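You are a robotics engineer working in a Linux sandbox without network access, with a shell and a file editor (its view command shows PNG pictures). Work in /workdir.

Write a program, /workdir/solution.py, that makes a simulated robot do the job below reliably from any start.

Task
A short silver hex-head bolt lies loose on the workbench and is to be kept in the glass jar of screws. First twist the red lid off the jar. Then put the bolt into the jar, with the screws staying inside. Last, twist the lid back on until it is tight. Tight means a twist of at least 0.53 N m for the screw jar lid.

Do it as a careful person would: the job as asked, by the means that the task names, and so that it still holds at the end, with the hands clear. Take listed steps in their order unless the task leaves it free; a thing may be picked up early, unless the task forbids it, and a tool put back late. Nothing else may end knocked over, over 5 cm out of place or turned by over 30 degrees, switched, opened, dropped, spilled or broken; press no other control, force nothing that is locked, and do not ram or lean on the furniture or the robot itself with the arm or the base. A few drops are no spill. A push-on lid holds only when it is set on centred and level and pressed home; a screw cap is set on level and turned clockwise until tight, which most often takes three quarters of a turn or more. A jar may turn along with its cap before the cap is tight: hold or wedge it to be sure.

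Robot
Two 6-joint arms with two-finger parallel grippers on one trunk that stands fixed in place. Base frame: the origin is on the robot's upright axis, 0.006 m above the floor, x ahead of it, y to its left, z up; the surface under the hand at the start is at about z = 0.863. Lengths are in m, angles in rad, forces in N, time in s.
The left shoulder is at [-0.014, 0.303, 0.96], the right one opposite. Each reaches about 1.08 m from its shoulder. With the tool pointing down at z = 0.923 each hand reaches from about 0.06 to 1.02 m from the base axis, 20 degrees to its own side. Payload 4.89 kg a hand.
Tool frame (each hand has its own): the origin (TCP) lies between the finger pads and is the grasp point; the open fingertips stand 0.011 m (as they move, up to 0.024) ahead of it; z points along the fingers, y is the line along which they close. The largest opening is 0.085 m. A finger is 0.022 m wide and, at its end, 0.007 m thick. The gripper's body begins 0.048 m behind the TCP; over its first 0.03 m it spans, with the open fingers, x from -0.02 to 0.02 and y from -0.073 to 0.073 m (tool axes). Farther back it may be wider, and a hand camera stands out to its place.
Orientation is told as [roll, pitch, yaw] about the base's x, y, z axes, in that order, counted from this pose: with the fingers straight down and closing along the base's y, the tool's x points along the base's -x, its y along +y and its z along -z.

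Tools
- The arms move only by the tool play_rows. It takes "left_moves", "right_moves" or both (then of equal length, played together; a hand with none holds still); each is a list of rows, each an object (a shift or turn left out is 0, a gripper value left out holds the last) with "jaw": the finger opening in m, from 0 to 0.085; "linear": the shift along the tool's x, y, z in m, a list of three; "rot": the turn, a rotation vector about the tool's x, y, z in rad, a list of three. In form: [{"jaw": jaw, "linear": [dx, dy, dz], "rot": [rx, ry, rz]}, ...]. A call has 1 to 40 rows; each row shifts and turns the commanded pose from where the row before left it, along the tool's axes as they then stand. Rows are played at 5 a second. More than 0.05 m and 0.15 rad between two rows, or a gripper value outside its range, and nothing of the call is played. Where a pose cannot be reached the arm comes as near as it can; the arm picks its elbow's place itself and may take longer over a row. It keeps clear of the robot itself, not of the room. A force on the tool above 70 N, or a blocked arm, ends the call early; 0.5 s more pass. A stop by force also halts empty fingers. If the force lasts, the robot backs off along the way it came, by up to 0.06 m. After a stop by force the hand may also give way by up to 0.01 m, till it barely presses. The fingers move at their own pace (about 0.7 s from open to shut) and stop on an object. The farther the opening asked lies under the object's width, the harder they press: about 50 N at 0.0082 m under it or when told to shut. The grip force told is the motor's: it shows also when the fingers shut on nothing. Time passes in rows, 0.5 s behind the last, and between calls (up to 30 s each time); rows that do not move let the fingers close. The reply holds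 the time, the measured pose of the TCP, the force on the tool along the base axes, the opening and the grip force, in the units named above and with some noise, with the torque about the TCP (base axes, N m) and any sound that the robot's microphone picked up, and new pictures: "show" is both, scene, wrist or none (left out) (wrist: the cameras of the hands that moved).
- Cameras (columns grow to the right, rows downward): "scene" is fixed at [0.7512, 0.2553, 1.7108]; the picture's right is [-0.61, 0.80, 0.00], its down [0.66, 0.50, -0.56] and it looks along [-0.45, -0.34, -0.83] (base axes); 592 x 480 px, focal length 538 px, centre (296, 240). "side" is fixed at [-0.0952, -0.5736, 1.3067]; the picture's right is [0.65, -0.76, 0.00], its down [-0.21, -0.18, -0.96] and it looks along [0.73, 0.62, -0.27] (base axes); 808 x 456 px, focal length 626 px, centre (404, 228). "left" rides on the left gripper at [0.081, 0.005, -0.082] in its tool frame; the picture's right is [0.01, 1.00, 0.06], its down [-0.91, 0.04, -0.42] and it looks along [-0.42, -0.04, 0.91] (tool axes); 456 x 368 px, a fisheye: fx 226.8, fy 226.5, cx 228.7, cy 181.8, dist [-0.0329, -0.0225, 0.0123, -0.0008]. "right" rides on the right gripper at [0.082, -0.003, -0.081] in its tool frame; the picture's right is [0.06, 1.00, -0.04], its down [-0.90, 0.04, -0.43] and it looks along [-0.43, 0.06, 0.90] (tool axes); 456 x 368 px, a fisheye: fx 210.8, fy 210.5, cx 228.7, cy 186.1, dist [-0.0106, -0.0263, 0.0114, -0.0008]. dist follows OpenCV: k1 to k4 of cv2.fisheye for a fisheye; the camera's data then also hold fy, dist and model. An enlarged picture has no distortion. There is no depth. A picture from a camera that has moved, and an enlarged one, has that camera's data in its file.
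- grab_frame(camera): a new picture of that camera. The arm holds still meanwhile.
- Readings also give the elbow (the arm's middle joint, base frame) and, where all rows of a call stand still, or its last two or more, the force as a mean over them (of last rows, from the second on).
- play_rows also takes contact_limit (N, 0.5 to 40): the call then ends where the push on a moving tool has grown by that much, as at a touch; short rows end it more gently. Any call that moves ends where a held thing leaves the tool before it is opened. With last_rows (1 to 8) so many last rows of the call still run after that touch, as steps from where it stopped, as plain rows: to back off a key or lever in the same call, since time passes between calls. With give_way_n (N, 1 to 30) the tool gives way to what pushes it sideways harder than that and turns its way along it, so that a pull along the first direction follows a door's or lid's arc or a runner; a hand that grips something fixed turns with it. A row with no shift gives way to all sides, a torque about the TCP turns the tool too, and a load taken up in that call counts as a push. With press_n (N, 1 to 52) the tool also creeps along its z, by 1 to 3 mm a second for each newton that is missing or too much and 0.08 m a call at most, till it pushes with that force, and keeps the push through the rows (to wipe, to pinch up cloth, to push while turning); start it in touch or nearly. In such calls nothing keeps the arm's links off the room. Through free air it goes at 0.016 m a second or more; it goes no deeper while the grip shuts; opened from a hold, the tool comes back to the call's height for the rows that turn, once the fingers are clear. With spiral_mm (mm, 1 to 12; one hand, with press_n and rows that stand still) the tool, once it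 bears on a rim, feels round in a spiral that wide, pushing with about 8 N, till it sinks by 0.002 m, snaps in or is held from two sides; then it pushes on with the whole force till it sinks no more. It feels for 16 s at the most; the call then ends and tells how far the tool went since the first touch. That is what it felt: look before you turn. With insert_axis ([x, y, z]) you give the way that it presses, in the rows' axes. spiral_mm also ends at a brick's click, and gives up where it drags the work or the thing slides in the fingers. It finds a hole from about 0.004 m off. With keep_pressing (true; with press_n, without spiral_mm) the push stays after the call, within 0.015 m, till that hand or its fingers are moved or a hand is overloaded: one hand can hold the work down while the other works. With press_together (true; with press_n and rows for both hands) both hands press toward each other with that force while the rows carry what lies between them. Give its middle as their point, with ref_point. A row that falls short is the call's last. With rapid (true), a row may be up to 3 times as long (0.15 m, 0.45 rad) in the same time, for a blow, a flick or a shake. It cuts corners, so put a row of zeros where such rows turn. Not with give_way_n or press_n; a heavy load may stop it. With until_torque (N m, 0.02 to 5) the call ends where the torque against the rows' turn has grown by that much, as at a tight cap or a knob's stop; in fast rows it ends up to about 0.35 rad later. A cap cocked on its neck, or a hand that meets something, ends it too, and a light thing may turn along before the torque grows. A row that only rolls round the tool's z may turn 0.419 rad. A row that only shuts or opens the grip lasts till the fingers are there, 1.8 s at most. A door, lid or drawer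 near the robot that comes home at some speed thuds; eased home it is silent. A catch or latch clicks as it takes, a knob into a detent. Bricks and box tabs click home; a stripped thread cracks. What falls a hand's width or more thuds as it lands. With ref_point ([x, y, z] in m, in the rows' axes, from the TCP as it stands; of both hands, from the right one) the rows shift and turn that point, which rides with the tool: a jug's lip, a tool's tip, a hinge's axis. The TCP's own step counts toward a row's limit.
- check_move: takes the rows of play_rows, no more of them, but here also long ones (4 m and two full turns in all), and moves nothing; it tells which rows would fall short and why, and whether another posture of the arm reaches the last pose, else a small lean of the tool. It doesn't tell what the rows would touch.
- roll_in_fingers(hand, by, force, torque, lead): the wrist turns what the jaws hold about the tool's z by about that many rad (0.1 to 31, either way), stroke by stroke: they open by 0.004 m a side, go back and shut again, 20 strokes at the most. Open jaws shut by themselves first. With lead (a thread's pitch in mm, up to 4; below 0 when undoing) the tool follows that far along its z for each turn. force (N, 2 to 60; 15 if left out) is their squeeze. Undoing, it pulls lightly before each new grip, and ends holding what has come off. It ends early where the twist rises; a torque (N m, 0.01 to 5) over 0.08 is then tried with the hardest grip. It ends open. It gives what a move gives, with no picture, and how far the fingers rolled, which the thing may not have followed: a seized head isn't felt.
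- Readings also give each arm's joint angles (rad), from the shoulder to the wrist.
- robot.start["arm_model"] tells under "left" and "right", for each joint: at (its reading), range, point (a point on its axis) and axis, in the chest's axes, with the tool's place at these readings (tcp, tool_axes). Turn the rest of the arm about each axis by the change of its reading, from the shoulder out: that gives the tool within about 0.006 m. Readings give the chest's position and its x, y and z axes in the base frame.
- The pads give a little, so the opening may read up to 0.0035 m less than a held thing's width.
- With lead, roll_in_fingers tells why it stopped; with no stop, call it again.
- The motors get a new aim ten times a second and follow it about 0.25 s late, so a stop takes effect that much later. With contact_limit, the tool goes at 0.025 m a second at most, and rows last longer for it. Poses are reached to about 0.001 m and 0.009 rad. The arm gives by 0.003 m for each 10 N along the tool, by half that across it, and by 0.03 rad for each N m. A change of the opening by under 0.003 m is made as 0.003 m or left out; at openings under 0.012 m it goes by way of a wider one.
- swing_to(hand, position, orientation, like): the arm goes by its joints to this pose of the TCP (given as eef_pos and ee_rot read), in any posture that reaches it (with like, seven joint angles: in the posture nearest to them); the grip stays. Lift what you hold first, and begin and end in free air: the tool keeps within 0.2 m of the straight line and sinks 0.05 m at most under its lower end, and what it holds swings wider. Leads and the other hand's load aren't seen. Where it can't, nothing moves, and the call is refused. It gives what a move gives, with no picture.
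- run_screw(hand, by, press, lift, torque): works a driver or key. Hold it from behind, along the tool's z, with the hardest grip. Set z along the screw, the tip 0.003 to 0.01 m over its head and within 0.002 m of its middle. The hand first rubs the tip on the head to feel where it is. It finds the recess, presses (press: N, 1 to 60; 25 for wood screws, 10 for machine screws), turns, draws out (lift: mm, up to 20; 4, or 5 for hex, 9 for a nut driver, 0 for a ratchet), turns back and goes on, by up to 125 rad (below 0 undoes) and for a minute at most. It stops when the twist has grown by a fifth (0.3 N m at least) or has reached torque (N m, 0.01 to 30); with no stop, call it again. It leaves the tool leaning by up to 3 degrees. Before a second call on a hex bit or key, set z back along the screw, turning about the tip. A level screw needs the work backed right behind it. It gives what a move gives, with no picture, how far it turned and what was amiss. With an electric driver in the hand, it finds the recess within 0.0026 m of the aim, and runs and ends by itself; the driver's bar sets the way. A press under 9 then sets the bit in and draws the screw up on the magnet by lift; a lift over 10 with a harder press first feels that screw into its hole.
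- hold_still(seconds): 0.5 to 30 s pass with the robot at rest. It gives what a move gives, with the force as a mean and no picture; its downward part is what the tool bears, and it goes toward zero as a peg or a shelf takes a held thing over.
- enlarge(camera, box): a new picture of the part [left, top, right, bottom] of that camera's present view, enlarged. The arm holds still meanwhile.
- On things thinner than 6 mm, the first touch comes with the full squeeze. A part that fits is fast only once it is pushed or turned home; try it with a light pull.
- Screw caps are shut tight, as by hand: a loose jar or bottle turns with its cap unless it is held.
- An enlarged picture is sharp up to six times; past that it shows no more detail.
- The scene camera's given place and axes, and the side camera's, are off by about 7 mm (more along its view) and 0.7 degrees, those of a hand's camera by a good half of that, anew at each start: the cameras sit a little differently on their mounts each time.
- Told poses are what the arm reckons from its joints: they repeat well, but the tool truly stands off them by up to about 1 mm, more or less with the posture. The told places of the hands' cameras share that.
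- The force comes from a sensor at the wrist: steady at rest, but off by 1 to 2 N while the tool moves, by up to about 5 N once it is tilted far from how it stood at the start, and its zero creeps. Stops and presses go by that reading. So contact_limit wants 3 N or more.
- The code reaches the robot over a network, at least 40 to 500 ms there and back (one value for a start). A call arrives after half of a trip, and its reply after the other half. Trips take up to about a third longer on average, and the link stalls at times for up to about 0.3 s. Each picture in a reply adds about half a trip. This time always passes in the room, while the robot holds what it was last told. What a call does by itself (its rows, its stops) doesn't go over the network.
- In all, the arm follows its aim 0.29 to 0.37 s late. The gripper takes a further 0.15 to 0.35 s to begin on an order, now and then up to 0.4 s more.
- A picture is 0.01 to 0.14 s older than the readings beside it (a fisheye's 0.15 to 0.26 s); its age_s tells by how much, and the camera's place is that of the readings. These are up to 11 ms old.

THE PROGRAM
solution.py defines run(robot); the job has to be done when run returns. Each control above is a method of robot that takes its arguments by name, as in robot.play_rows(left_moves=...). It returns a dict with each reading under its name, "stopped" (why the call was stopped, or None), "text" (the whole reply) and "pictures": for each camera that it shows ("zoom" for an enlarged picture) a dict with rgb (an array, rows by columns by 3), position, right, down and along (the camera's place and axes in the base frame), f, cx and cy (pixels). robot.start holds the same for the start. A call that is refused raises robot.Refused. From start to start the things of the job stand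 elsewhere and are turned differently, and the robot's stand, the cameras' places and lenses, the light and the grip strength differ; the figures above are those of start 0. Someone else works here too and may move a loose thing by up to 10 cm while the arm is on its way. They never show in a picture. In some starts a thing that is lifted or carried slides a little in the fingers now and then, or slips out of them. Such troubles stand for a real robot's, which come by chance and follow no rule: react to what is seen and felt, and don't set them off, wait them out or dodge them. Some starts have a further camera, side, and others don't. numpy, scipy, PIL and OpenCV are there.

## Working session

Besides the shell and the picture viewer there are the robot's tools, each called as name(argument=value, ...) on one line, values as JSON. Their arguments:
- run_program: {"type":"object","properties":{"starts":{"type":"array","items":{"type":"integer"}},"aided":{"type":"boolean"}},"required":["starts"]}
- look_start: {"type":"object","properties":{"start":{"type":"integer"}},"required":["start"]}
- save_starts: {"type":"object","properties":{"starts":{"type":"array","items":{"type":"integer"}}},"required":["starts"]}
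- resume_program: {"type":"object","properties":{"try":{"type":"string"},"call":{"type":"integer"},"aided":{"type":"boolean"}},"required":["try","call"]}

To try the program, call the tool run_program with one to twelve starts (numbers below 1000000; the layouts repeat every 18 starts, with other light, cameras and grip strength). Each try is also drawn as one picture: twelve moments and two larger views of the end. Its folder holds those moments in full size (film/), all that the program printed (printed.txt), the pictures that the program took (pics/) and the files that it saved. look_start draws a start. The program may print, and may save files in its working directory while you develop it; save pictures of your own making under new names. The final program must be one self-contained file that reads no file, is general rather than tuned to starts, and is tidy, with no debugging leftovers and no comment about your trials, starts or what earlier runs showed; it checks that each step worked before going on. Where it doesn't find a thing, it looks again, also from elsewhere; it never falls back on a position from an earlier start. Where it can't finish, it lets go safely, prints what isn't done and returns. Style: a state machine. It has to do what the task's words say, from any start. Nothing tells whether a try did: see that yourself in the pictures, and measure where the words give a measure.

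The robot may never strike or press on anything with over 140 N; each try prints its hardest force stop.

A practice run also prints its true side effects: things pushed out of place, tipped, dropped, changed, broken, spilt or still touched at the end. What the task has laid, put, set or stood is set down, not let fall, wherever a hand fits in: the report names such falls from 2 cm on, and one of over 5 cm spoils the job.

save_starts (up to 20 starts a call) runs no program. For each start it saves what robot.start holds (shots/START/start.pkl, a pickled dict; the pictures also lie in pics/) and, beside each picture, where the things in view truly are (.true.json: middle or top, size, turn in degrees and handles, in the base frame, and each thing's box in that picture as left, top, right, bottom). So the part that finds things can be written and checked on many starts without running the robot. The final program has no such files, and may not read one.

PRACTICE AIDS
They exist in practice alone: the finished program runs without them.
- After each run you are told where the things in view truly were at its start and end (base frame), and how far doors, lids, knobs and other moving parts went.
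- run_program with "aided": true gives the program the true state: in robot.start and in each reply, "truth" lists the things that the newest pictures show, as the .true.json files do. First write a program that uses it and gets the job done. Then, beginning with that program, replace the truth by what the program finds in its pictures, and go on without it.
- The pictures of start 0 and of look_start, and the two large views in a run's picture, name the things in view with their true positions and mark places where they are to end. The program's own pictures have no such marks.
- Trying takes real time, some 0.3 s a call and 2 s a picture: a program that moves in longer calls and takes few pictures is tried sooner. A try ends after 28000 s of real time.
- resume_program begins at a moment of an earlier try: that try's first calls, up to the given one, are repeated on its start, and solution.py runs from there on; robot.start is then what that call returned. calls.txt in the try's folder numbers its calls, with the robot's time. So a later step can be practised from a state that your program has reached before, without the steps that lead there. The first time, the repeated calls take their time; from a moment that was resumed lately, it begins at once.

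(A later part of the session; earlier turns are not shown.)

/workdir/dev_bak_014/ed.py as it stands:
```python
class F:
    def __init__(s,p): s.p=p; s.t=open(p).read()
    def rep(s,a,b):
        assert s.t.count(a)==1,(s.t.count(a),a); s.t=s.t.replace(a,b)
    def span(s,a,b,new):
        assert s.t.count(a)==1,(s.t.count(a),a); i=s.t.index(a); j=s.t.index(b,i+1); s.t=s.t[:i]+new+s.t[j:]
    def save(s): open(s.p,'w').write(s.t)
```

```bash
cd /workdir/dev && cat p0_head.py p3_hand.py devtail.py faults.py plan.py
```

```text
"""Put the loose hex bolt into the jar of screws and screw the lid back on tight.

One hand, the holder, grips the jar from the side throughout. The other, the worker, twists the
lid off and sets it down, stands the bolt on its head to get a deep grip on its shank, lowers it
into the jar, and twists the lid back on.
Lengths are in m, angles in rad, forces in N; places are in the base frame.
"""
import math
from collections import Counter

import cv2
import numpy as np
from scipy.ndimage import map_coordinates, maximum_filter1d
from scipy.optimize import least_squares, minimize
from scipy.spatial.distance import cdist
from scipy.spatial.transform import Rotation

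# Nominal sizes of the things; heights count from the bench top.
BENCH_Z = 0.868
JAR_RADIUS, RING_TOP, SCREWS_TOP = 0.036, 0.085, 0.035
LID_TOP, LID_RADIUS, LID_HEIGHT = 0.102, 0.0305, 0.015
BOLT_LENGTH, SHANK, HEAD, HEAD_LENGTH = 0.047, 0.010, 0.017, 0.007
THREAD_LEAD = 0.004 / (2 * math.pi)
TIGHT, TIGHTEN_TO = 0.53, 1.0

# How the things are taken.
HOLD_HEIGHT, HOLD_DIP, HOLD_STANDOFF = 0.059, 0.05, 0.07
LID_GRIP, LID_OPEN, LID_SHUT = 0.009, 0.076, 0.05
BOLT_GRIP, BOLT_LEAN, PLAY = 0.016, 0.85, 0.016
FINGERTIP, FINGER_HALF_WIDTH = 0.024, 0.011
LOOK_HEIGHT = 0.12

# The part of the bench that is searched, and a neutral colour for its wood.
AREA_MIDDLE, AREA_HALF = np.array([0.58, 0.0]), np.array([0.30, 0.62])
WOOD = np.array([200.0, 165.0, 130.0])

UP = np.array([0.0, 0.0, 1.0])
DOWN = np.diag([-1.0, 1.0, -1.0])


class Stuck(Exception):
    """The job can't be carried on."""


class Slipped(Exception):
    """What the worker carried has left its fingers."""


# ---------------------------------------------------------------- geometry

def unit(v):
    return np.asarray(v, float) / np.linalg.norm(v)


def wrap(a):
    return (a + math.pi) % (2 * math.pi) - math.pi


def heading(a):
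    return np.array([math.cos(a), math.sin(a), 0.0])


def at_height(p, z):
    return np.array([p[0], p[1], z])


def apart(a, b):
    """Distance as seen from above."""
    return np.linalg.norm(np.asarray(a)[..., :2] - np.asarray(b)[..., :2], axis=-1)


def turn(vector):
    """Rotation matrix of a rotation vector."""
    return cv2.Rodrigues(np.asarray(vector, float))[0]


def turn_between(a, b):
    """Rotation vector, in the axes of a, that turns a into b."""
    return Rotation.from_matrix(a.T @ b).as_rotvec()


def tool_axes(yaw, lean=0.0):
    """Fingers down, camera opposite to the heading yaw; the wrist then leans over toward that heading."""
    return turn(UP * yaw) @ turn([0, lean, 0]) @ DOWN


def fingertip(opening):
    """How far the fingertips stand ahead of the TCP; they swing back as they open."""
    return FINGERTIP - 0.013 * ((opening - 0.01) / 0.075) ** 2


def gap_between(a, b):
    """Least distance between two sets of balls, each ball given as x, y, z, radius."""
    return np.min(cdist(a[:, :3], b[:, :3]) - a[:, 3:] - b[:, 3])


def stands(bolt):
    """A bolt is given as x, y, z and the heading from head to tip, which is nan if it stands on its head."""
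    return math.isnan(bolt[3])


def bolt_balls(bolt):
    steps = np.outer([0.0, 0.018, 0.036], UP) if stands(bolt) else np.outer([-0.018, 0.0, 0.018], heading(bolt[3]))
    return np.c_[bolt[:3] + steps, [0.009, 0.006, 0.006]]


def lid_balls(top):
    radius = LID_HEIGHT / 2
    return np.array([[*(top - UP * radius + (LID_RADIUS - radius) * heading(a)), radius] for a in np.arange(12) * math.pi / 6])


# ---------------------------------------------------------------- moving

class Hand:
    """One arm with its gripper and camera. It keeps track of the commanded pose, p and R."""

    def __init__(self, robot, readings, side):
        self.robot, self.readings, self.side = robot, readings, side
        self.outward = 1.0 if side == "left" else -1.0
        self.kinematics = Kinematics(readings["arm_model"][side], np.array(readings["chest position"]), readings["chest axes"])
        self.p, self.R = self.measured()
        self.camera = self.R.T @ (np.array(readings["pictures"][side]["position"]) - self.p)
        self.camera_error = np.zeros(3)
        self.calibrated = False
        self.flip = 1
        self.load, self.load_width, self.load_balls = None, 0.0, []

    def read(self, name):
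        return np.array(self.readings[f"{self.side}_{name}"], float)

    def measured(self):
        return self.read("eef_pos"), Rotation.from_euler("xyz", self.read("ee_rot")).as_matrix() @ DOWN

    @property
    def joints(self):
        return self.read("joint angles")

    @property
    def width(self):
        return float(self.read("gripper_width"))

    def holds(self, width, tolerance):
        return abs(self.width - width) < tolerance and self.read("grasp_force") > 10

    def solve(self, p, R, flip=None):
        """Joint readings for a pose that keeps off the joints' ends and the singular postures, or None."""
        q = self.kinematics.inverse(p, R, flip or self.flip)
        if q is None or q[3] < 0.3 or abs(math.sin(q[5])) < 0.35:
            return None
        spare = np.delete(np.minimum(q - self.kinematics.range[:, 0], self.kinematics.range[:, 1] - q), 2)
        return q if spare.min() > 0.04 else None

    def balls(self, q, jaw):
        """The hand, what it carries and the arm as balls (x, y, z, radius)."""
        points, p, R = self.kinematics.forward(q)
        finger = np.array([[0, jaw / 2 + 0.005, 0.008, 0.012], [0, jaw / 2 + 0.008, -0.012, 0.014],
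                           [0, jaw / 2 + 0.016, -0.030, 0.018], [0, 0.15 * jaw + 0.04, -0.050, 0.017],
                           [0, 0.08 * jaw + 0.05, -0.070, 0.017], [0, 0.015, -0.068, 0.024]])
        body = [[-0.04, 0, -0.102, 0.026], [self.camera[0], 0, self.camera[2] - 0.016, 0.021],
                [0, 0, -0.12, 0.043], [0, 0, -0.16, 0.043], [0, 0, -0.20, 0.045], [0, 0, -0.25, 0.055]]
        hand = np.array([*body, *finger, *(finger * [1, -1, 1, 1]), *(self.load_balls if self.load else [])])
        hand[:, :3] = p + hand[:, :3] @ R.T
        inboard = (points[1] - points[0]) * [1, 1, 0]
        links = [(points[4], points[5], 3, 0.058), (points[3], points[4], 9, 0.05), (points[3], points[3] + inboard, 3, 0.075),
                 (points[1], points[3] + inboard, 7, 0.065)]
        return np.vstack([hand] + [np.c_[np.linspace(a, b, n), np.full(n, radius)] for a, b, n, radius in links])

    def follow(self, poses, jaw=None, settle=0, **options):
        """Play one row for each pose. False if the hand didn't get to the last one."""
        poses = list(poses) + [poses[-1]] * settle
        for first in range(0, len(poses), 40):
            part = [(self.p, self.R)] + poses[first:first + 40]
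            rows = [{"linear": (R.T @ (p1 - p)).tolist(), "rot": turn_between(R, R1).tolist()}
                    for (p, R), (p1, R1) in zip(part, part[1:])]
            if jaw is not None:
                rows[0]["jaw"] = float(jaw)
            reply = self.robot.play_rows(**{f"{self.side}_moves": rows}, **options)
            self.readings.update(reply)
            if not reply["stopped"] and np.linalg.norm(self.read("eef_pos") - part[-1][0]) > 0.004: note('!lag', self.read("eef_pos") - part[-1][0])  # DEV
            fell_short = reply["stopped"] or np.linalg.norm(self.read("eef_pos") - part[-1][0]) > 0.012
            self.p, self.R = self.stopping_place(part, rows) if fell_short else part[-1]
            if self.load and not self.holds(self.load_width, 0.006):
                raise Slipped(self.load)
            if fell_short:
                return False
        return True

    def stopping_place(self, poses, rows):
        """After a stop the commanded pose lies on the rows' way, as far along as the tool got."""
        here, axes = self.measured()
        way = [(p + R @ row["linear"] * s, R @ turn(np.multiply(row["rot"], s)))
               for (p, R), row in zip(poses, rows) for s in np.linspace(0, 1, 11)]
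        misses = [np.linalg.norm(p - here) + 0.1 * np.linalg.norm(R - axes) for p, R in way]
        return way[np.argmin(misses)] if min(misses) < 0.008 else (here, axes)

    def line_to(self, p, R, step):
        rotation = turn_between(self.R, R)
        count = max(1, math.ceil(np.linalg.norm(p - self.p) / step), math.ceil(np.linalg.norm(rotation) / 0.14))
        return [(self.p + (p - self.p) * s, self.R @ turn(rotation * s)) for s in np.arange(1, count + 1) / count]

    def move(self, p, R=None, step=0.03, **options):
        return self.follow(self.line_to(p, self.R if R is None else R, step), **options)

    def feel(self, p, limit=4.0):
        """Move gently; False if something is in the way."""
        return self.move(p, step=0.004, contact_limit=limit)

    def touch_down(self, lowest):
        """Sink slowly until something is touched; False if nothing is down to that height."""
        return not self.move(at_height(self.p, lowest), step=0.0015, contact_limit=3.0)

    def feel_round(self):
        """Bearing lightly on a rim, feel round in a spiral for the place where the load sinks."""
        self.follow([(self.p, self.R)], settle=2, press_n=6.0, spiral_mm=6.0, insert_axis=(-UP @ self.R).tolist())
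        self.p, self.R = self.measured()

    def rise(self, by, **options):
        return self.move(self.p + UP * by, step=0.015, **options)

    def true_up(self):
        """At rest in free air, take out any difference between the commanded and the measured pose."""
        (p, R), (here, axes) = (self.p, self.R), self.measured()
        if np.linalg.norm(here - p) > 0.001 or np.linalg.norm(turn_between(axes, R)) > 0.008:
            self.p, self.R = here, axes
            self.move(p, R, settle=2)

    def twist(self, angle, step, **options):
        """Turn clockwise about the tool's z, following the jar's thread."""
        parts = np.linspace(0, angle, math.ceil(abs(angle) / step) + 1)[1:]
        return self.follow([(self.p - UP * THREAD_LEAD * a, self.R @ turn([0, 0, a])) for a in parts], **options)

    def room_to_twist(self, sense, q=None):
        """How far the last joint lets the tool turn clockwise (sense 1) or the other way (sense -1)."""
        k = self.kinematics
        roll = (self.joints if q is None else q)[6]
        return k.range[6, 1] - roll if sense * (k.axis[6] @ k.tool[:, 2]) > 0 else roll - k.range[6, 0]

    def set_jaw(self, opening):
        self.load = None
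        self.follow([(self.p, self.R)], jaw=opening, settle=2)

    def carry(self, thing, balls):
        self.load, self.load_width = thing, self.width
        self.load_balls = np.c_[(balls[:, :3] - self.p) @ self.R, balls[:, 3]]

    def swing(self, p, R, flip):
        """Go to a pose by the joints, which can also turn the wrist over."""
        q = self.kinematics.inverse(p, R, flip)
        orientation = Rotation.from_matrix(R @ DOWN).as_euler("xyz").tolist()
        self.readings.update(self.robot.swing_to(hand=self.side, position=p.tolist(), orientation=orientation, like=q.tolist()))
        self.p, self.R, self.flip = p, R, flip
        self.follow([(p, R)])
        self.true_up()

    def picture(self):
        data = self.robot.grab_frame(camera=self.side)["pictures"][self.side]
        return View(self.side, data, self.R @ self.camera_error)




import pickle, time, traceback
np.set_printoptions(precision=4, suppress=True, linewidth=220)
_LOG = []
_R = [None]
def note(*a):
    _LOG.append(' '.join(f'{x:.4f}' if isinstance(x, (float, np.floating)) else str(x) for x in a))
    if a[0] == 'STATE' and _R[0]:
        _R[0].state = a[1]; _LOG[-1] += f'  #{_R[0].n} t={_R[0].clock} ' + _R[0].short()
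class Spy:
    def __init__(self, robot):
        self.robot, self.start, self.Refused = robot, robot.start, robot.Refused
        self.truth, self.n, self.clock, self.state, self.views = {}, 0, 0, '', []
        self.see(robot.start)
    def see(self, r):
        for t in r.get('truth') or []: self.truth[t['name']] = t
    def short(self):
        return ' '.join(f"{n[-4:]}{t['centre']}y{t['yaw']:.0f}t{t['tilt']}" for n, t in self.truth.items() if 'jar' in n or 'bolt' in n)
    def __getattr__(self, name):
        def call(**kw):
            try:
                r = getattr(self.robot, name)(**kw)
            except self.Refused as e:
                _LOG.append(f'  !REFUSED {name} {e}'); raise
            self.n += 1; self.see(r); self.clock = r.get('clock', self.clock)
            if name in ('play_rows', 'swing_to'):
                s = kw.get('hand') or ('left' if 'left_moves' in kw else 'right')
                ex = {k: v for k, v in r.items() if k not in self.start and k != 'truth' and 'mean' not in k and 'allow' not in k and 'stopped' not in k}
                _LOG.append(f"  .{self.n} {self.clock} {s[0]} n{len(kw.get(s + '_moves', []))} {r[s + '_eef_pos']} q6 {r[s + '_joint angles'][6]} w{r[s + '_gripper_width']} g{r[s + '_grasp_force']} f{r[s + '_force']} tz{r[s + '_ft_torque'][2]} {(r['stopped'] or '')[:110]} {self.short()}")
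                if ex or (r['stopped'] and 'as was asked' not in r['stopped'] and 'torque grew' not in r['stopped']): _LOG.append(f"  !EXTRA #{self.n} {ex} {r['stopped']}")
            for c, v in (r.get('pictures') or {}).items():
                self.views.append((self.n, self.state, kw.get('camera'), c, {**v, 'rgb': cv2.imencode('.png', v['rgb'])[1]}, dict(self.truth)))
            return r
        return call
def run(robot):
    spy = _R[0] = Spy(robot); t = time.process_time()
    try:
        globals().get('dev_job', Job)(spy).run()
    except Exception:
        _LOG.append('!CRASH ' + traceback.format_exc()); print(_LOG[-1])
    note('STATE', 'end'); note('cpu', time.process_time() - t)
    open('log.txt', 'w').write('\n'.join(_LOG) + '\n'); pickle.dump(spy.views, open('views.pkl', 'wb'))

class dev_job(Job):
    """Practice only: puts the program's beliefs off, or lets go of its load, once."""
    def __init__(self, robot):
        super().__init__(robot)
        d = robot.start
        s = _KEYS.get(tuple(d['left_eef_pos']) + tuple(round(float(x), 4) for x in d['pictures']['scene']['position']))
        self.todo = dict(PLAN.get(s, {}))
    def once(self, k):
        v = self.todo.pop(k, None)
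        if v is not None: note('!FAULT', k, v)
        return v
    def measure_jar(self):
        v = self.once('jar1')
        if v: self.jar[:2] += v
        return super().measure_jar()
    def hold_jar(self):
        v = self.once('jar2')
        if v: self.jar[:2] += v
        return super().hold_jar()
    def locate_bolt(self):
        v = self.once('bolt1')
        if v: self.bolt[:2] += v
        return super().locate_bolt()
    def pinch_bolt(self, pose):
        v = self.once('bolt2')
        if v: pose = (pose[0] + v[0] * heading(self.bolt[3]) + v[1] * heading(self.bolt[3] + math.pi / 2), pose[1])
        return super().pinch_bolt(pose)
    def take_lid(self):
        v = self.once('lid1')
        if v: self.lid[:2] += v
        return super().take_lid()
    def lid_pose(self, top, *a, **k):
        if _R[0].state == 'take_lid':
            v = self.once('lid2')
            if v: top[:2] += v
        return super().lid_pose(top, *a, **k)
    def insert_bolt(self):
        if self.once('stand'):
            hand = self.worker
            R = tool_axes(self.bolt[3], BOLT_LEAN - math.pi / 2)
            p = at_height(self.bolt, self.bench + 0.08)
            hand.rise(0.05); hand.move(p + UP * 0.02, R); hand.touch_down(self.bench + 0.04); hand.set_jaw(0.04); hand.rise(0.08)
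            return self.locate_bolt
        return super().insert_bolt()
    def travel(self, hand, p, R, jaw=None):
        v = hand.load and self.once('drop_' + _R[0].state)
        if v:
            plain = hand.follow
            def follow(poses, jaw=None, settle=0, **o):
                del hand.follow
                k = int(len(poses) * v)
                plain(poses[:max(k, 1)])
                return plain(poses[max(k, 1):], jaw=hand.width + 0.008, settle=2)
            hand.follow = follow
        return super().travel(hand, p, R, jaw)
PLAN = {
 18: {'jar1': (0.05, 0.08), 'bolt1': (0.06, -0.08), 'lid1': (0.03, 0.09)},
 19: {'jar2': (0.0, 0.04), 'bolt2': (0.0, 0.013), 'lid2': (0.02, 0.02)},
 20: {'drop_park_lid': 0.3},
 21: {'drop_insert_bolt': 0.3, 'jar2': (0.015, 0.012)},
 22: {'drop_seat_lid': 0.5, 'bolt2': (-0.03, 0.0)},
 24: {'drop_seat_lid': 0.9},
 25: {'bolt1': (-0.03, 0.09), 'jar2': (0.07, 0.03)},
 26: {'drop_insert_bolt': 0.7},
 27: {'drop_park_lid': 0.05},
 34: {'stand': 1},
 31: {'stand': 1, 'lid1': (0.02, 0.05)},
 30: {'bolt2': (0.02, 0.0), 'drop_seat_lid': 0.1},
}
```

```bash
cd /workdir/dev && cat t12.py && cat ../sm.py && cat ed.py
```

```text
# planning coverage with a kinematic stand-in for the robot
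import pickle,json,glob,sys,time,copy,sol
from sol import *
from multiprocessing import Pool
cv2.setNumThreads(1)
def follow(self,poses,jaw=None,settle=0,**o):
    self.p,self.R=poses[-1]; q=self.kinematics.inverse(self.p,self.R,self.flip)
    if q is None: raise Stuck('unreachable')
    r=self.readings; r[f'{self.side}_joint angles']=q; r[f'{self.side}_eef_pos']=self.p; r[f'{self.side}_ee_rot']=Rotation.from_matrix(self.R@DOWN).as_euler('xyz')
    if jaw is not None: r[f'{self.side}_gripper_width']=jaw
    return True
def swing(self,p,R,flip): self.flip=flip; self.follow([(p,R)])
def touch(self,lowest): self.follow([(self.p-UP*(.015 if self.load is None else .025),self.R)]); return True
Hand.follow=follow; Hand.swing=swing; Hand.holds=lambda *a:True; Hand.touch_down=touch; Hand.picture=lambda s:None
sol.lid_from_the_side=lambda *a:None; Job.enlarged=lambda *a:None
class Rb:
    class Refused(Exception): pass
def setup(s):
    r=Rb(); r.start=pickle.load(open(f'/workdir/shots/{s}/start.pkl','rb')); T={}
    for f in glob.glob(f'/workdir/shots/{s}/pics/*.true.json'):
        d=json.load(open(f)); T.update({t['name']:t for t in (d if isinstance(d,list) else d.get('things',d.get('truth',[])))})
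    j=Job(r); b=T['short hex bolt']; c=T['screw jar']['centre']; j.bench=c[2]-.049; j.jar=at_height(c,j.bench); j.bolt=np.array([*b['centre'][:2],j.bench+.005,np.radians(b['yaw'])])
    j.map=BenchMap([View(n,r.start['pictures'][n]) for n in('scene','left','right')],BENCH_Z,j.jar,j.bolt)
    j.travel(j.worker,*j.rest_pose(j.worker)); j.bearing=j.hold_bearings()[0]; j.holder.swing(*j.hold_pose(j.bearing),-1); j.holder.set_jaw(.07)
    if not j.worker_reaches_jar(): j.slide_jar(j.slide_into_reach())
    j.travel(j.worker,j.over_jar(.135),j.twisting_axes(1),jaw=.061); j.worker.carry('lid',lid_balls(j.worker.p-UP*LID_GRIP)); j.opened=j.holder_at_jar=True; j.park_lid()
    j.hands[0].readings.pop('pictures'); j.robot=Rb()
    return j
def bolt_run(j):
    sol.fit_bolt=lambda v,p:j.bolt.copy(); sol.fit_circle=lambda v,p:p.copy(); sol.jar_contents=lambda *a:0; sol.bolt_was_added=lambda *a:True
    st=j.look_into_jar; seq=[]; t=0
    try:
        while st.__name__!='take_lid' and len(seq)<16:
            seq.append(st.__name__[:3]); t0=time.process_time(); st=st(); t=max(t,time.process_time()-t0)
    except Stuck as e: return False,' '.join(seq)+' '+str(e),t
    return len(seq)<16,' '.join(x for x in seq[1:-1] if x!='loc'),t
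def lid_run(j):
    sol.fit_circle=lambda v,p:p.copy(); sol.jar_contents=lambda *a:0; Job.lid_in_hand=lambda s:None; j.bolt=None
    st=j.look_into_jar; seq=[]
    try:
        while st.__name__!='seat_lid' and len(seq)<14: seq.append(st.__name__[:3]); st=st()
        j.travel(j.worker,j.over_jar(.152),j.twisting_axes(1))
    except Stuck as e: return False,' '.join(seq)+' '+str(e),0
    return len(seq)<14,' '.join(seq),0
def one(s):
    j0=setup(s); rng=np.random.default_rng(s); out=[('true',s,None,*bolt_run(copy.deepcopy(j0)))]
    for kind,n in (('near',N),('moved',N),('lid',N)):
        k=0
        while k<n:
            j=copy.deepcopy(j0); a=rng.uniform(0,6.28)
            p={'near':j.jar+heading(a)*rng.uniform(.043,.13),'moved':j.bolt[:3]+heading(a)*rng.uniform(.04,.1),'lid':j.lid+heading(a)*rng.uniform(.04,.1)}[kind]
            if j.map.depth(p)<.025 or j.map.room(p)<.035: continue
            if kind=='lid':
                if apart(p,j.jar)<.07: continue
                j.lid=p
            else:
                j.bolt=np.array([*p[:2],j.bolt[2],rng.uniform(-3.14,3.14) if rng.random()<.8 else np.nan]); B=bolt_balls(j.bolt)
                if apart(B,j.jar).min()<.043 or apart(B,j.lid).min()<.04: continue
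            k+=1; d=(p-j.jar)[:2]; info=(round(float(d@heading(j.bearing)[:2]),3),round(float(d@heading(j.bearing+1.57)[:2]),3))
            out.append((kind,s,info,*(lid_run if kind=='lid' else bolt_run)(j)))
    return out
N=int(sys.argv[1])
with Pool() as P: O=sum(P.map(one,range(int(sys.argv[2]) if len(sys.argv)>2 else 18),1),[])
print('true:',[(o[1],o[4].replace(' ','')) for o in O if o[0]=='true'])
for kind in ('true','near','moved','lid'):
    X=[o for o in O if o[0]==kind]
    if X: print(kind,sum(o[3] for o in X),'/',len(X),'cpu',round(max(o[5] for o in X),1),dict(Counter(o[4] for o in X if o[3])))
    for m in set(o[4] for o in X if not o[3]): print('   ',m,[(o[1],o[2]) for o in X if o[4]==m][:10])
import sys,re,glob,ast,numpy as np
# one line per try: states, key numbers, oddities
AB=dict(survey='sv',measure_jar='mj',hold_jar='hj',unscrew='un',park_lid='pk',look_into_jar='lk',locate_bolt='lb',relay_bolt='RL',take_bolt='tb',insert_bolt='in',take_lid='tl',seat_lid='se',tighten='ti',finish='fi',end='',locate_lid='ll')
for r in sys.argv[1:]:
  for d in sorted(glob.glob(f'/workdir/runs/{int(r):03d}_*'),key=lambda d:int(re.findall(r'start(\d+)',d)[0])):
    L=open(d+'/log.txt').read().split('\n')
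    st=[AB.get(l.split()[1],l.split()[1].upper()) for l in L if l.startswith('STATE')]
    g=lambda k:[l.split(' ',1)[1] for l in L if l.startswith(k+' ')]
    tw=g('twist'); 
    # truth jumps while not in hand
    ev=[];prev={}
    for l in L:
        m=re.match(r'  \.(\d+) ',l)
        if not m: continue
        w=re.search(r' w([\d.]+) g([\d.]+)',l)
        for n,c,y,t in re.findall(r'(jar|bolt|lid)(\[[^]]*\])y(-?\d+)t(\d+)',l):
            c=np.array(ast.literal_eval(c))
            if n in prev and np.linalg.norm(c[:2]-prev[n][:2])>.012 and abs(c[2]-prev[n][2])<.002: ev.append(f'{n}MOVED{np.linalg.norm(c-prev[n]):.2f}@{m.group(1)}')
            prev[n]=c
    print(d.split('_')[-1][5:],' '.join(st),'tw',[' '.join(y[:4] for y in x.split()[:3]) for x in tw],'seat',[round(float(x)*1000,1) for x in g('seat')],'slid',[x for x in [np.round(np.array(x.strip('[]').split(),float)*1000).astype(int).tolist() for x in g('slid')] if max(map(abs,x[:3]))>1 or abs(x[3])>25],'add',[x[:4] for x in g('added')],*ev,*[re.sub(r'stopped in row|; the commanded.*','',l.strip())[:110] for l in L if '!' in l[:4]], 't',re.findall(r't=([\d.]+)',[l for l in L if l.startswith('STATE end')][0])[0], open(d+'/printed.txt').read().strip()[:70].replace('Done: the bolt is in the jar and the lid is tight.','OK'))
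class F:
    def __init__(s,p): s.p=p; s.t=open(p).read()
    def ok(s,a):
        if s.t.count(a)!=1: print('EDIT FAILED',s.t.count(a),repr(a[:90]))
        return s.t.count(a)==1
    def rep(s,a,b):
        if s.ok(a): s.t=s.t.replace(a,b)
    def span(s,a,b,new):
        if s.ok(a): i=s.t.index(a); j=s.t.index(b,i+1); s.t=s.t[:i]+new+s.t[j:]
    def save(s): open(s.p,'w').write(s.t)
```

```bash
cd /workdir/dev && cat p1_kin.py p2_vis.py
```

```text
class Kinematics:
    """Closed-form kinematics of one arm, from the robot's own arm model."""

    def __init__(self, model, chest, chest_axes):
        axes = np.array(chest_axes, float).T
        self.at = np.array(model["at"], float)
        self.range = np.array(model["range"], float)
        self.point = np.array(model["point"]) @ axes.T + chest
        self.axis = np.array(model["axis"]) @ axes.T
        self.tcp = axes @ model["tcp"] + chest
        self.tool = axes @ np.array(model["tool_axes"]).T
        p, a = self.point, self.axis
        self.across = unit(a[1] * [1, 1, 0])
        self.out = np.cross(self.across, UP)
        self.upper = self.in_plane(p[3] - p[1])
        self.fore = self.in_plane(p[4] - p[3])
        self.offset = (p[5] - p[0]) @ self.across
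        self.link = (p[6] - p[5]) @ a[5]
        self.length = (self.tcp - p[5]) @ self.tool[:, 2]

    def in_plane(self, v):
        return complex(v @ self.out, v[2])

    def forward(self, q):
        """Points on the joint axes, the TCP and the tool axes at these readings."""
        R, t, points = np.eye(3), np.zeros(3), []
        for p, a, d in zip(self.point, self.axis, np.asarray(q) - self.at):
            points.append(R @ p + t)
            step = turn(a * d)
            R, t = R @ step, t + R @ (p - step @ p)
        return np.array(points), R @ self.tcp + t, R @ self.tool

    def inverse(self, position, R, flip=1):
        """Readings for a pose with the elbow up, or None; flip picks one of the two wrist postures."""
        a = self.axis
        wrist = position - self.length * R[:, 2] - self.point[0]
        radius = math.hypot(wrist[0], wrist[1])
        if radius < abs(self.offset) + 0.02:
            return None
        pan = math.atan2(wrist[1], wrist[0]) - math.asin(self.offset / radius) - math.atan2(self.out[1], self.out[0])
        back = turn(-UP * pan)
        wrist, R = back @ wrist, back @ R
        link = np.cross(self.across, R[:, 2])
        if np.linalg.norm(link) < 1e-3:
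            return None
        link = unit(link) * flip * np.sign(np.cross(self.across, self.tool[:, 2]) @ a[5])
        goal = self.in_plane(wrist - self.link * link)
        bend = (abs(goal) ** 2 - abs(self.upper) ** 2 - abs(self.fore) ** 2) / (2 * abs(self.upper) * abs(self.fore))
        if abs(bend) > 1:
            return None
        elbow = math.acos(bend) + np.angle(self.fore / self.upper)
        shoulder = np.angle((self.upper + self.fore * np.exp(-1j * elbow)) / goal)
        pitch = np.angle(self.in_plane(a[5]) / self.in_plane(link))
        R = turn(-self.across * pitch) @ R
        swing = math.atan2(np.cross(self.tool[:, 2], R[:, 2]) @ a[5], self.tool[:, 2] @ R[:, 2])
        R = turn(-a[5] * swing) @ R
        roll = math.atan2(np.cross(self.tool[:, 0], R[:, 0]) @ a[6], self.tool[:, 0] @ R[:, 0])
        sign = np.sign(a @ self.across)
        q = self.at + [pan * np.sign(a[0][2]), shoulder, 0, elbow * sign[3], (pitch - shoulder - elbow) * sign[4], swing, roll]
        middle = self.range.mean(1)
        q = middle + wrap(q - middle)
        return q if np.all((q >= self.range[:, 0] - 1e-9) & (q <= self.range[:, 1] + 1e-9)) else None


# ---------------------------------------------------------------- seeing

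class View:
    """A picture with its camera."""

    def __init__(self, name, data, correction=0.0):
        self.name, self.rgb = name, np.asarray(data["rgb"], np.uint8)
        self.correction = correction
        self.position = np.array(data["position"], float) + correction
        self.axes = np.array([data["right"], data["down"], data["along"]], float)
        self.focal = np.array([data["f"], data.get("fy", data["f"])], float)
        self.centre = np.array([data["cx"], data["cy"]], float)
        self.fisheye = [*data["dist"][::-1], 1.0] if data.get("model") == "fisheye" else None
        self.size = np.array(self.rgb.shape[1::-1])

    def project(self, points):
        d = (np.asarray(points, float) - self.position) @ self.axes.T
        if self.fisheye is None:
            scale = 1 / np.maximum(d[..., 2], 1e-3)
        else:
            r = np.maximum(np.hypot(d[..., 0], d[..., 1]), 1e-9)
            angle = np.arctan2(r, d[..., 2])
            scale = angle * np.polyval(self.fisheye, np.minimum(angle, 1.5) ** 2) / r
        return self.centre + self.focal * d[..., :2] * scale[..., None]

    def rays(self, pixels):
        d = (np.asarray(pixels, float) - self.centre) / self.focal
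        if self.fisheye is not None:
            angle = r = np.maximum(np.linalg.norm(d, axis=-1, keepdims=True), 1e-9)
            for _ in range(8):
                angle = r / np.polyval(self.fisheye, angle ** 2)
            d = d * np.tan(np.minimum(angle, 1.55)) / r
        d = np.concatenate([d, np.ones_like(d[..., :1])], -1) @ self.axes
        return d / np.linalg.norm(d, axis=-1, keepdims=True)

    def on_plane(self, pixels, z):
        d = self.rays(pixels)
        return self.position + d * (z - self.position[2]) / np.minimum(d[..., 2:], -1e-3)

    def shows(self, pixels, margin=2):
        inside = np.all((pixels >= margin) & (pixels <= self.size - 1 - margin), -1)
        if self.fisheye is not None:
            inside &= np.linalg.norm(pixels - self.centre, axis=-1) < self.size[0] / 2 - 8 - margin
        return inside

    def plan(self, middle, half, cell):
        """The level plane through middle as a map (rows along x, columns along y): colours, what is seen, places."""
        nx, ny = np.broadcast_to(np.round(np.asarray(half) / cell).astype(int), 2)
        i, j = np.mgrid[-nx:nx + 1, -ny:ny + 1]
        places = middle + cell * np.dstack([i, j, 0 * i])
        pixels = self.project(places).astype(np.float32)
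        rgb = cv2.remap(self.rgb, pixels[..., 0], pixels[..., 1], cv2.INTER_LINEAR, borderMode=cv2.BORDER_REPLICATE)
        return rgb, self.shows(pixels), places


def blur(image, sigma):
    return cv2.GaussianBlur(image.astype(np.float32), (0, 0), sigma)


def disc(radius):
    r = int(round(radius))
    return cv2.getStructuringElement(cv2.MORPH_ELLIPSE, (2 * r + 1, 2 * r + 1))


def wood_colour(view):
    """The usual colour of the bench in this picture."""
    u, v = np.mgrid[4:view.size[0]:8, 4:view.size[1]:8].reshape(2, -1)
    colours = view.rgb[v, u].astype(float) + 1
    near = np.all(np.abs(view.on_plane(np.c_[u, v], BENCH_Z)[:, :2] - AREA_MIDDLE) < 0.7 * AREA_HALF, axis=1)
    plain = (colours @ [1, -2, 1] < 0.2 * colours[:, 0]) & (colours[:, 1] > 0.6 * np.percentile(colours[:, 1], 80))
    return np.median(colours[plain & near if np.sum(plain & near) > 50 else plain], axis=0) if plain.any() else WOOD


def redness(rgb, wood):
    """Near 0 on wood and grey things, up to about 0.8 on the lid, whatever the colour of the light."""
    balanced = blur(rgb, 0.9) * (WOOD / wood)
    return ((balanced @ [1, -2, 1]) / (balanced[..., 0] + 25)).astype(np.float32)


def lid_outline(top, axes=np.eye(3)):
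    """Points on the lid's upper and lower edge; the third of the axes points up through it."""
    angles = np.arange(120) * math.pi / 60
    edge = top + LID_RADIUS * (np.outer(np.cos(angles), axes[:, 0]) + np.outer(np.sin(angles), axes[:, 1]))
    return np.vstack([edge, edge - LID_HEIGHT * axes[:, 2]])


def lid_sightings(view, z):
    """Red patches of the lid's size and shape, as (weight, place of the top), if that is at height z."""
    red, found = redness(view.rgb, wood_colour(view)), []
    for level in (0.07, 0.12, 0.2, 0.35):
        mask = cv2.morphologyEx((red > level).astype(np.uint8), cv2.MORPH_OPEN, disc(2))
        count, labels, stats, centres = cv2.connectedComponentsWithStats(mask)
        for k in np.flatnonzero(stats[1:, cv2.CC_STAT_AREA] > 80) + 1:
            top = at_height(view.on_plane(centres[k], z - LID_HEIGHT / 2), z)
            if np.any(np.abs(top[:2] - AREA_MIDDLE) > AREA_HALF):
                continue
            shape, patch = np.zeros_like(mask), labels == k
            cv2.fillConvexPoly(shape, cv2.convexHull(view.project(lid_outline(top)).round().astype(np.int32)), 1)
            overlap = np.sum(patch & (shape > 0)) / np.sum(patch | (shape > 0))
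            if overlap > 0.5:
                found.append((overlap ** 4 * min(1.0, np.percentile(red[patch], 85) / 0.3), top))
    return [s for s in found if not any(t[0] > s[0] and np.linalg.norm(t[1] - s[1]) < 0.04 for t in found)]


def find_lid(views, z):
    """Roughly where the top of the red lid is, given its likely height; None if no picture shows it."""
    sightings = [s for view in views for s in lid_sightings(view, z)]
    groups = [[s for s in sightings if np.linalg.norm(s[1] - top) < 0.05] for _, top in sightings]
    best = max(groups, key=lambda group: sum(s[0] for s in group), default=[])
    if sum(s[0] for s in best) < 0.15:
        return None
    return np.average([s[1] for s in best], axis=0, weights=[s[0] for s in best])


def fit_circle(view, rough):
    """Middle of the red lid, or of the red ring on the jar's neck, seen from straight above; None if absent."""
    wood, cell = wood_colour(view), 0.001
    rgb, seen, places = view.plan(rough, 0.07, cell)
    red = np.clip(redness(rgb, wood), 0, 0.3) * seen
    distance = np.hypot(*np.mgrid[-42:43, -42:43]) * cell
    best = (-1.0, None, None)
    for radius in LID_RADIUS * np.arange(0.88, 1.13, 0.03):
        inner, outer = (np.float32(abs(distance - radius - shift) < 0.0012) for shift in (-0.0014, 0.003))
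        score = cv2.filter2D(red.astype(np.float32), -1, inner / inner.sum() - outer / outer.sum(), borderType=cv2.BORDER_CONSTANT)
        if score.max() > best[0]:
            best = (score.max(), places.reshape(-1, 3)[np.argmax(score)], radius)
    _, middle, radius = best
    spokes = np.array([heading(a) for a in np.arange(90) * 2 * math.pi / 90])
    radii = radius + np.arange(-0.003, 0.003, 0.0001)
    pixels = view.project(middle + spokes[:, None] * radii[:, None])
    profiles = map_coordinates(redness(view.rgb, wood), [pixels[..., 1], pixels[..., 0]], order=1, mode="nearest")
    drop = profiles[:, :-8] - profiles[:, 8:]
    edge = (middle + spokes * radii[4 + np.argmax(drop, axis=1), None])[drop.max(axis=1) > 0.03]
    if len(edge) < 50:
        return None
    fit = least_squares(lambda c: apart(edge, c) - c[2], [*middle[:2], radius], loss="cauchy", f_scale=0.0003, x_scale=0.001)
    return at_height(fit.x, rough[2]) if np.sum(abs(fit.fun) < 0.0006) >= 50 else None


def lid_from_the_side(view, expected):
    """Where the lid is, by the bearings of its two sides in a level view; None if it isn't about there."""
    mask = cv2.morphologyEx(np.uint8(redness(view.rgb, wood_colour(view)) > 0.3), cv2.MORPH_OPEN, disc(3))
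    labels = cv2.connectedComponents(mask)[1]
    pixel = view.project(expected + LID_RADIUS * unit((view.position - expected) * [1, 1, 0]) - UP * LID_HEIGHT / 2)
    if not view.shows(pixel) or not mask[int(pixel[1]), int(pixel[0])]:
        return None
    rays = view.rays(np.argwhere(labels == labels[int(pixel[1]), int(pixel[0])])[:, ::-1])
    right, left = np.percentile(np.arctan2(rays[:, 1], rays[:, 0]), [0.2, 99.8])
    return at_height(view.position + heading((left + right) / 2) * LID_RADIUS / math.sin((left - right) / 2), expected[2])


def lid_in_fingers(view, p, R):
    """The gripped lid's top in the tool's axes and its tilt about the tool's y, by its outline; None if that is hidden."""
    red = redness(view.rgb, WOOD)
    pixel = np.linalg.norm(view.position - p) / view.focal[0]
    mask = cv2.morphologyEx(np.uint8(red > 0.55 * np.percentile(red, 88)), cv2.MORPH_OPEN, disc(0.007 / pixel))
    contours = cv2.findContours(mask, cv2.RETR_EXTERNAL, cv2.CHAIN_APPROX_NONE)[0]
    if not contours:
        return None
    rough = max(contours, key=cv2.contourArea)[::4, 0]
    spokes = rough[:, None] + (rough - rough.mean(0))[:, None] * np.linspace(-0.1, 0.1, 61)[:, None]
    drops = -np.gradient(map_coordinates(red, [spokes[..., 1], spokes[..., 0]], order=3, mode="nearest"), axis=1)
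    ways = np.array([heading(a)[:2] for a in np.arange(120) * math.pi / 60]).T
    extents = spokes[np.arange(len(rough)), np.argmax(drops, axis=1)] @ ways

    def misses(v):
        outline = lid_outline(p + R @ v[:3], R @ turn([0, v[3], 0]) @ DOWN)
        return np.max(extents - np.max(view.project(outline) @ ways, axis=0), axis=1) * pixel

    pose = [0, 0, LID_GRIP, 0]
    for scale in (0.003, 0.001, 0.0003):
        pose = least_squares(misses, pose, loss="cauchy", f_scale=scale, x_scale=[0.001, 0.001, 0.001, 0.03]).x
    note('inhand', pose, np.mean(abs(misses(pose)) < 0.0006))  # DEV
    return pose if np.mean(abs(misses(pose)) < 0.0006) > 0.6 else None


def bar(length, width, angle, cell, size, shift=(0.0, 0.0)):
    """A soft-edged rectangle about the middle of a small map."""
    i, j = np.mgrid[-size:size + 1, -size:size + 1] * cell - np.reshape(shift[:2], (2, 1, 1))
    along, across = i * math.cos(angle) + j * math.sin(angle), j * math.cos(angle) - i * math.sin(angle)
    return (np.clip((length / 2 - abs(along)) / cell + 0.5, 0, 1) * np.clip((width / 2 - abs(across)) / cell + 0.5, 0, 1)).astype(np.float32)


def steel_map(rgb, cell):
    """How much greyer than the wood round it each cell of a map is, and how much it differs at all."""
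    wood = cv2.medianBlur(rgb, int(0.06 / cell) | 1)
    change = np.log((blur(rgb, 0.7) + 12) / (wood + 12.0))
    greyer = change[..., 2] - change[..., 0]
    return greyer.astype(np.float32), np.abs(change.mean(-1)).astype(np.float32)


def bolt_candidates(views, bench, possible, count=6):
    """Of the possible places, those that show something like a small grey bar on plain wood, the likeliest first."""
    cell, total = 0.002, 0.0
    for view in views:
        rgb, seen, places = view.plan(at_height(AREA_MIDDLE, bench + SHANK / 2), AREA_HALF, cell)
        greyer, shade = steel_map(rgb, cell)
        odd = np.minimum(np.maximum(greyer, 0) + 0.35 * shade, 0.35)
        busy = np.minimum(np.abs(greyer) + 0.35 * shade, 0.35)
        score = 0.0
        for angle in np.arange(12) * math.pi / 12:
            inner = bar(BOLT_LENGTH - 0.004, SHANK, angle, cell, 24)
            around = bar(BOLT_LENGTH + 0.036, 0.046, angle, cell, 24) - bar(BOLT_LENGTH + 0.016, 0.026, angle, cell, 24)
            score = np.maximum(score, cv2.filter2D(odd, -1, inner / inner.sum()) - 2 * cv2.filter2D(busy, -1, around / around.sum()))
        total = total + blur(cv2.dilate(score * seen, disc(0.010 / cell)), 0.004 / cell)
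    total, found = total * possible(places), []
    for _ in range(count):
        k = np.unravel_index(np.argmax(total), total.shape)
        found.append(places[k])
        total[np.linalg.norm(places - places[k], axis=-1) < 0.04] = 0
    return found


def thread_stripes(view, bolt):
    """The contrast of the fine, even stripes that a thread makes along the shank."""
    along, step = heading(bolt[3]), 0.0002
    lines = bolt[:3] + np.outer(np.arange(-0.014, 0.016, step), along) + np.arange(-3, 4)[:, None, None] * 0.001 * np.cross(UP, along)
    pixels = view.project(lines)
    light = map_coordinates(np.log(view.rgb.mean(-1) + 12), [pixels[..., 1], pixels[..., 0]], order=1, mode="nearest")
    taper = np.hanning(light.shape[1])
    spectrum = abs(np.fft.rfft((light - light.mean(1, keepdims=True)) * taper, 512)).mean(0) / taper.sum()
    per_mm = np.fft.rfftfreq(512, step * 1000)
    band = spectrum[(per_mm > 0.28) & (per_mm < 0.62)]
    return band.max() - 2 * np.median(band)


def match_bolt(view, rough):
    """The best match for the bolt near a place, lying or standing: how alike it is, up to about 1, and the bolt."""
    cell, size = 0.0008, 42
    fine, _, _ = view.plan(rough, 0.072, cell / 2)
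    rgb, seen, places = view.plan(rough, 0.072, cell)
    greyer, shade = steel_map(rgb, cell)
    light = np.log(fine.mean(-1) + 12)
    glitter = blur(abs(blur(light, 0.7) - blur(light, 2.5)), 1.5)[::2, ::2]
    steel = np.float32(np.clip((greyer + 0.15 * shade + glitter) / 0.25, 0, 1) * seen)

    def likeness(part, outline, angle, shift=np.zeros(2)):
        length, width, head = outline
        at_head = shift - heading(angle)[:2] * (length - head) / 2
        shape = np.maximum(bar(length, width, angle, cell, size, shift), bar(head, HEAD, angle, cell, size, at_head))
        window = bar(length + 0.014, HEAD + 0.009, angle, cell, size, shift)
        shape = (shape - shape.sum() / window.sum()) * window
        match, total, squares = (cv2.matchTemplate(a, k, cv2.TM_CCORR) for a, k in ((part, shape), (part, window), (part ** 2, window)))
        return match / np.linalg.norm(shape) / np.sqrt(np.maximum(squares - total ** 2 / window.sum(), 0) + 0.01 * window.sum())

    def best(outline, angles):
        scores = np.array([likeness(steel, outline, angle) for angle in angles])
        n, i, j = np.unravel_index(np.argmax(scores), scores.shape)
        part = steel[i:i + 2 * size + 1, j:j + 2 * size + 1]
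        fit = minimize(lambda v: -likeness(part, outline, angles[n] + 0.06 * v[2], v[:2] * cell).item(), np.zeros(3),
                       method="Nelder-Mead", options={"initial_simplex": np.eye(4, 3), "xatol": 0.05, "fatol": 1e-3})
        return -fit.fun, np.array([*(places[i + size, j + size, :2] + fit.x[:2] * cell), rough[2], wrap(angles[n] + 0.06 * fit.x[2])])

    lying = best((BOLT_LENGTH, SHANK, HEAD_LENGTH), np.arange(48) * math.pi / 24)
    foot, height = lying[1][:2], view.position[2] - rough[2]
    nearer = height / (height - BOLT_LENGTH + SHANK / 2)
    for _ in range(3):
        slant = (foot - view.position[:2]) * (nearer - 1)
        length = min(np.linalg.norm(slant) + HEAD, BOLT_LENGTH)
        score, middle = best((length, SHANK * nearer ** 0.7, HEAD - 0.002), [math.atan2(slant[1], slant[0])])
        foot = middle[:2] - slant / 2
    smooth = 1 - np.clip(thread_stripes(view, lying[1]) / 0.008, 0, 1)
    around = np.log(rgb[abs(apart(places, middle) - 0.04) < 0.008] + 12.0)
    mottled = np.std(around[:, 0] - around[:, 2])
    note('boltfit', lying[0], smooth, score, mottled)  # DEV
    standing = np.array([*foot, rough[2], math.nan])
    return max((lying[0] + 0.08 - 0.2 * smooth, lying[1]), (score - 0.06 - 0.8 * mottled, standing), key=lambda m: m[0])


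def fit_bolt(view, rough):
    likeness, bolt = match_bolt(view, rough)
    return bolt if likeness >= 0.66 else None


def jar_contents(view, ring):
    """A map of the open jar that is dark over the thin screws and light over anything broad."""
    cell = 0.0004
    light = np.log(view.plan(ring - UP * (RING_TOP - SCREWS_TOP), 0.034, cell)[0].mean(-1) + 12)
    inside = np.hypot(*np.indices(light.shape) - len(light) // 2) * cell < 0.031
    broad = cv2.erode(blur(light, 1.5), disc(0.002 / cell))
    return (broad - np.median(broad[inside])) * inside


def bolt_was_added(before, after):
    """Whether a broad bar now lies where only screws could be seen before."""
    bars = [bar(0.024, 0.004, angle, 0.0004, 32) for angle in np.arange(18) * math.pi / 18]
    lighter = max(cv2.filter2D(after - before, -1, b / b.sum()).max() for b in bars)
    note('added', lighter)  # DEV
    return lighter > 0.35


class BenchMap:
    """Where the bench top is, and how far each place on it is from the things that lie about."""

    CELL = 0.004
    MIDDLE, HALF = np.array([0.56, 0.0]), np.array([0.36, 0.64])

    def __init__(self, views, bench, jar, bolt):
        middle, steps, plain = at_height(self.MIDDLE, bench), [], []
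        for view in views:
            rgb, seen, places = view.plan(middle, self.HALF, self.CELL)
            shade = np.log(blur(rgb, 1.0) + 20)
            steps.append((np.linalg.norm(np.gradient(shade, axis=0), axis=-1), seen))
            plain.append(seen & self.bare(rgb, wood_colour(view)))
        self.places = places[..., :2]
        self.inward, self.edge = self.front_edge(steps, [jar[:2], bolt[:2]])
        beyond = self.depth(self.places) < 0.025
        own = (np.linalg.norm(self.places - jar[:2], axis=-1) < 0.052) | (np.linalg.norm(self.places - bolt[:2], axis=-1) < 0.04)
        free = np.any([cv2.morphologyEx((p | beyond | own).astype(np.uint8), cv2.MORPH_OPEN, disc(0.036 / self.CELL)) for p in plain], axis=0)
        self.gap = cv2.distanceTransform(cv2.medianBlur(free.astype(np.uint8), 5), cv2.DIST_L2, 5) * self.CELL

    @staticmethod
    def bare(rgb, wood):
        """Cells of the bench's colour with no outline in them; scratches and soft stains don't count."""
        change = np.log((cv2.medianBlur(rgb, 5) + 20.0) / (wood + 20))
        slope = np.linalg.norm(np.gradient(blur(change, 0.8), axis=(0, 1)), axis=(0, -1))
        return (slope < 0.075) & (np.abs(change[..., 0] - change[..., 2]) < 0.25) & (change.mean(-1) > -0.55)

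    def front_edge(self, steps, on_bench):
        """The long straight outline in front of things known to be on the bench: its inward normal and offset."""
        best = (-1.0, None, None)
        offsets, along = np.arange(0.24, 0.66, self.CELL), np.arange(-0.45, 0.45, 0.01)
        for angle in np.arange(-0.45, 0.45, 0.01):
            inward = heading(angle)[:2]
            i, j = self.index(offsets[:, None, None] * inward + along[:, None] * [-inward[1], inward[0]])
            score = 0.0
            for step, seen in steps:
                strength = np.sum(np.minimum(step, 0.1)[i, j] * seen[i, j], axis=1) / (seen[i, j].sum(axis=1) + 15)
                score = score + maximum_filter1d(strength, 5) + 0.2 * strength
            score = score * (offsets < np.min(np.dot(on_bench, inward)))
            if score.max() > best[0]:
                best = (score.max(), inward, offsets[np.argmax(score)])
        return best[1:]

    def index(self, points):
        cells = np.round((np.asarray(points)[..., :2] - self.places[0, 0]) / self.CELL).astype(int)
        return tuple(np.moveaxis(np.clip(cells, 0, np.array(self.places.shape[:2]) - 1), -1, 0))

    def depth(self, points):
        """How far behind the front edge the points are."""
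        return np.asarray(points)[..., :2] @ self.inward - self.edge

    def room(self, points):
        """How far the points are from other things, seen from above."""
        return self.gap[self.index(points)]
```

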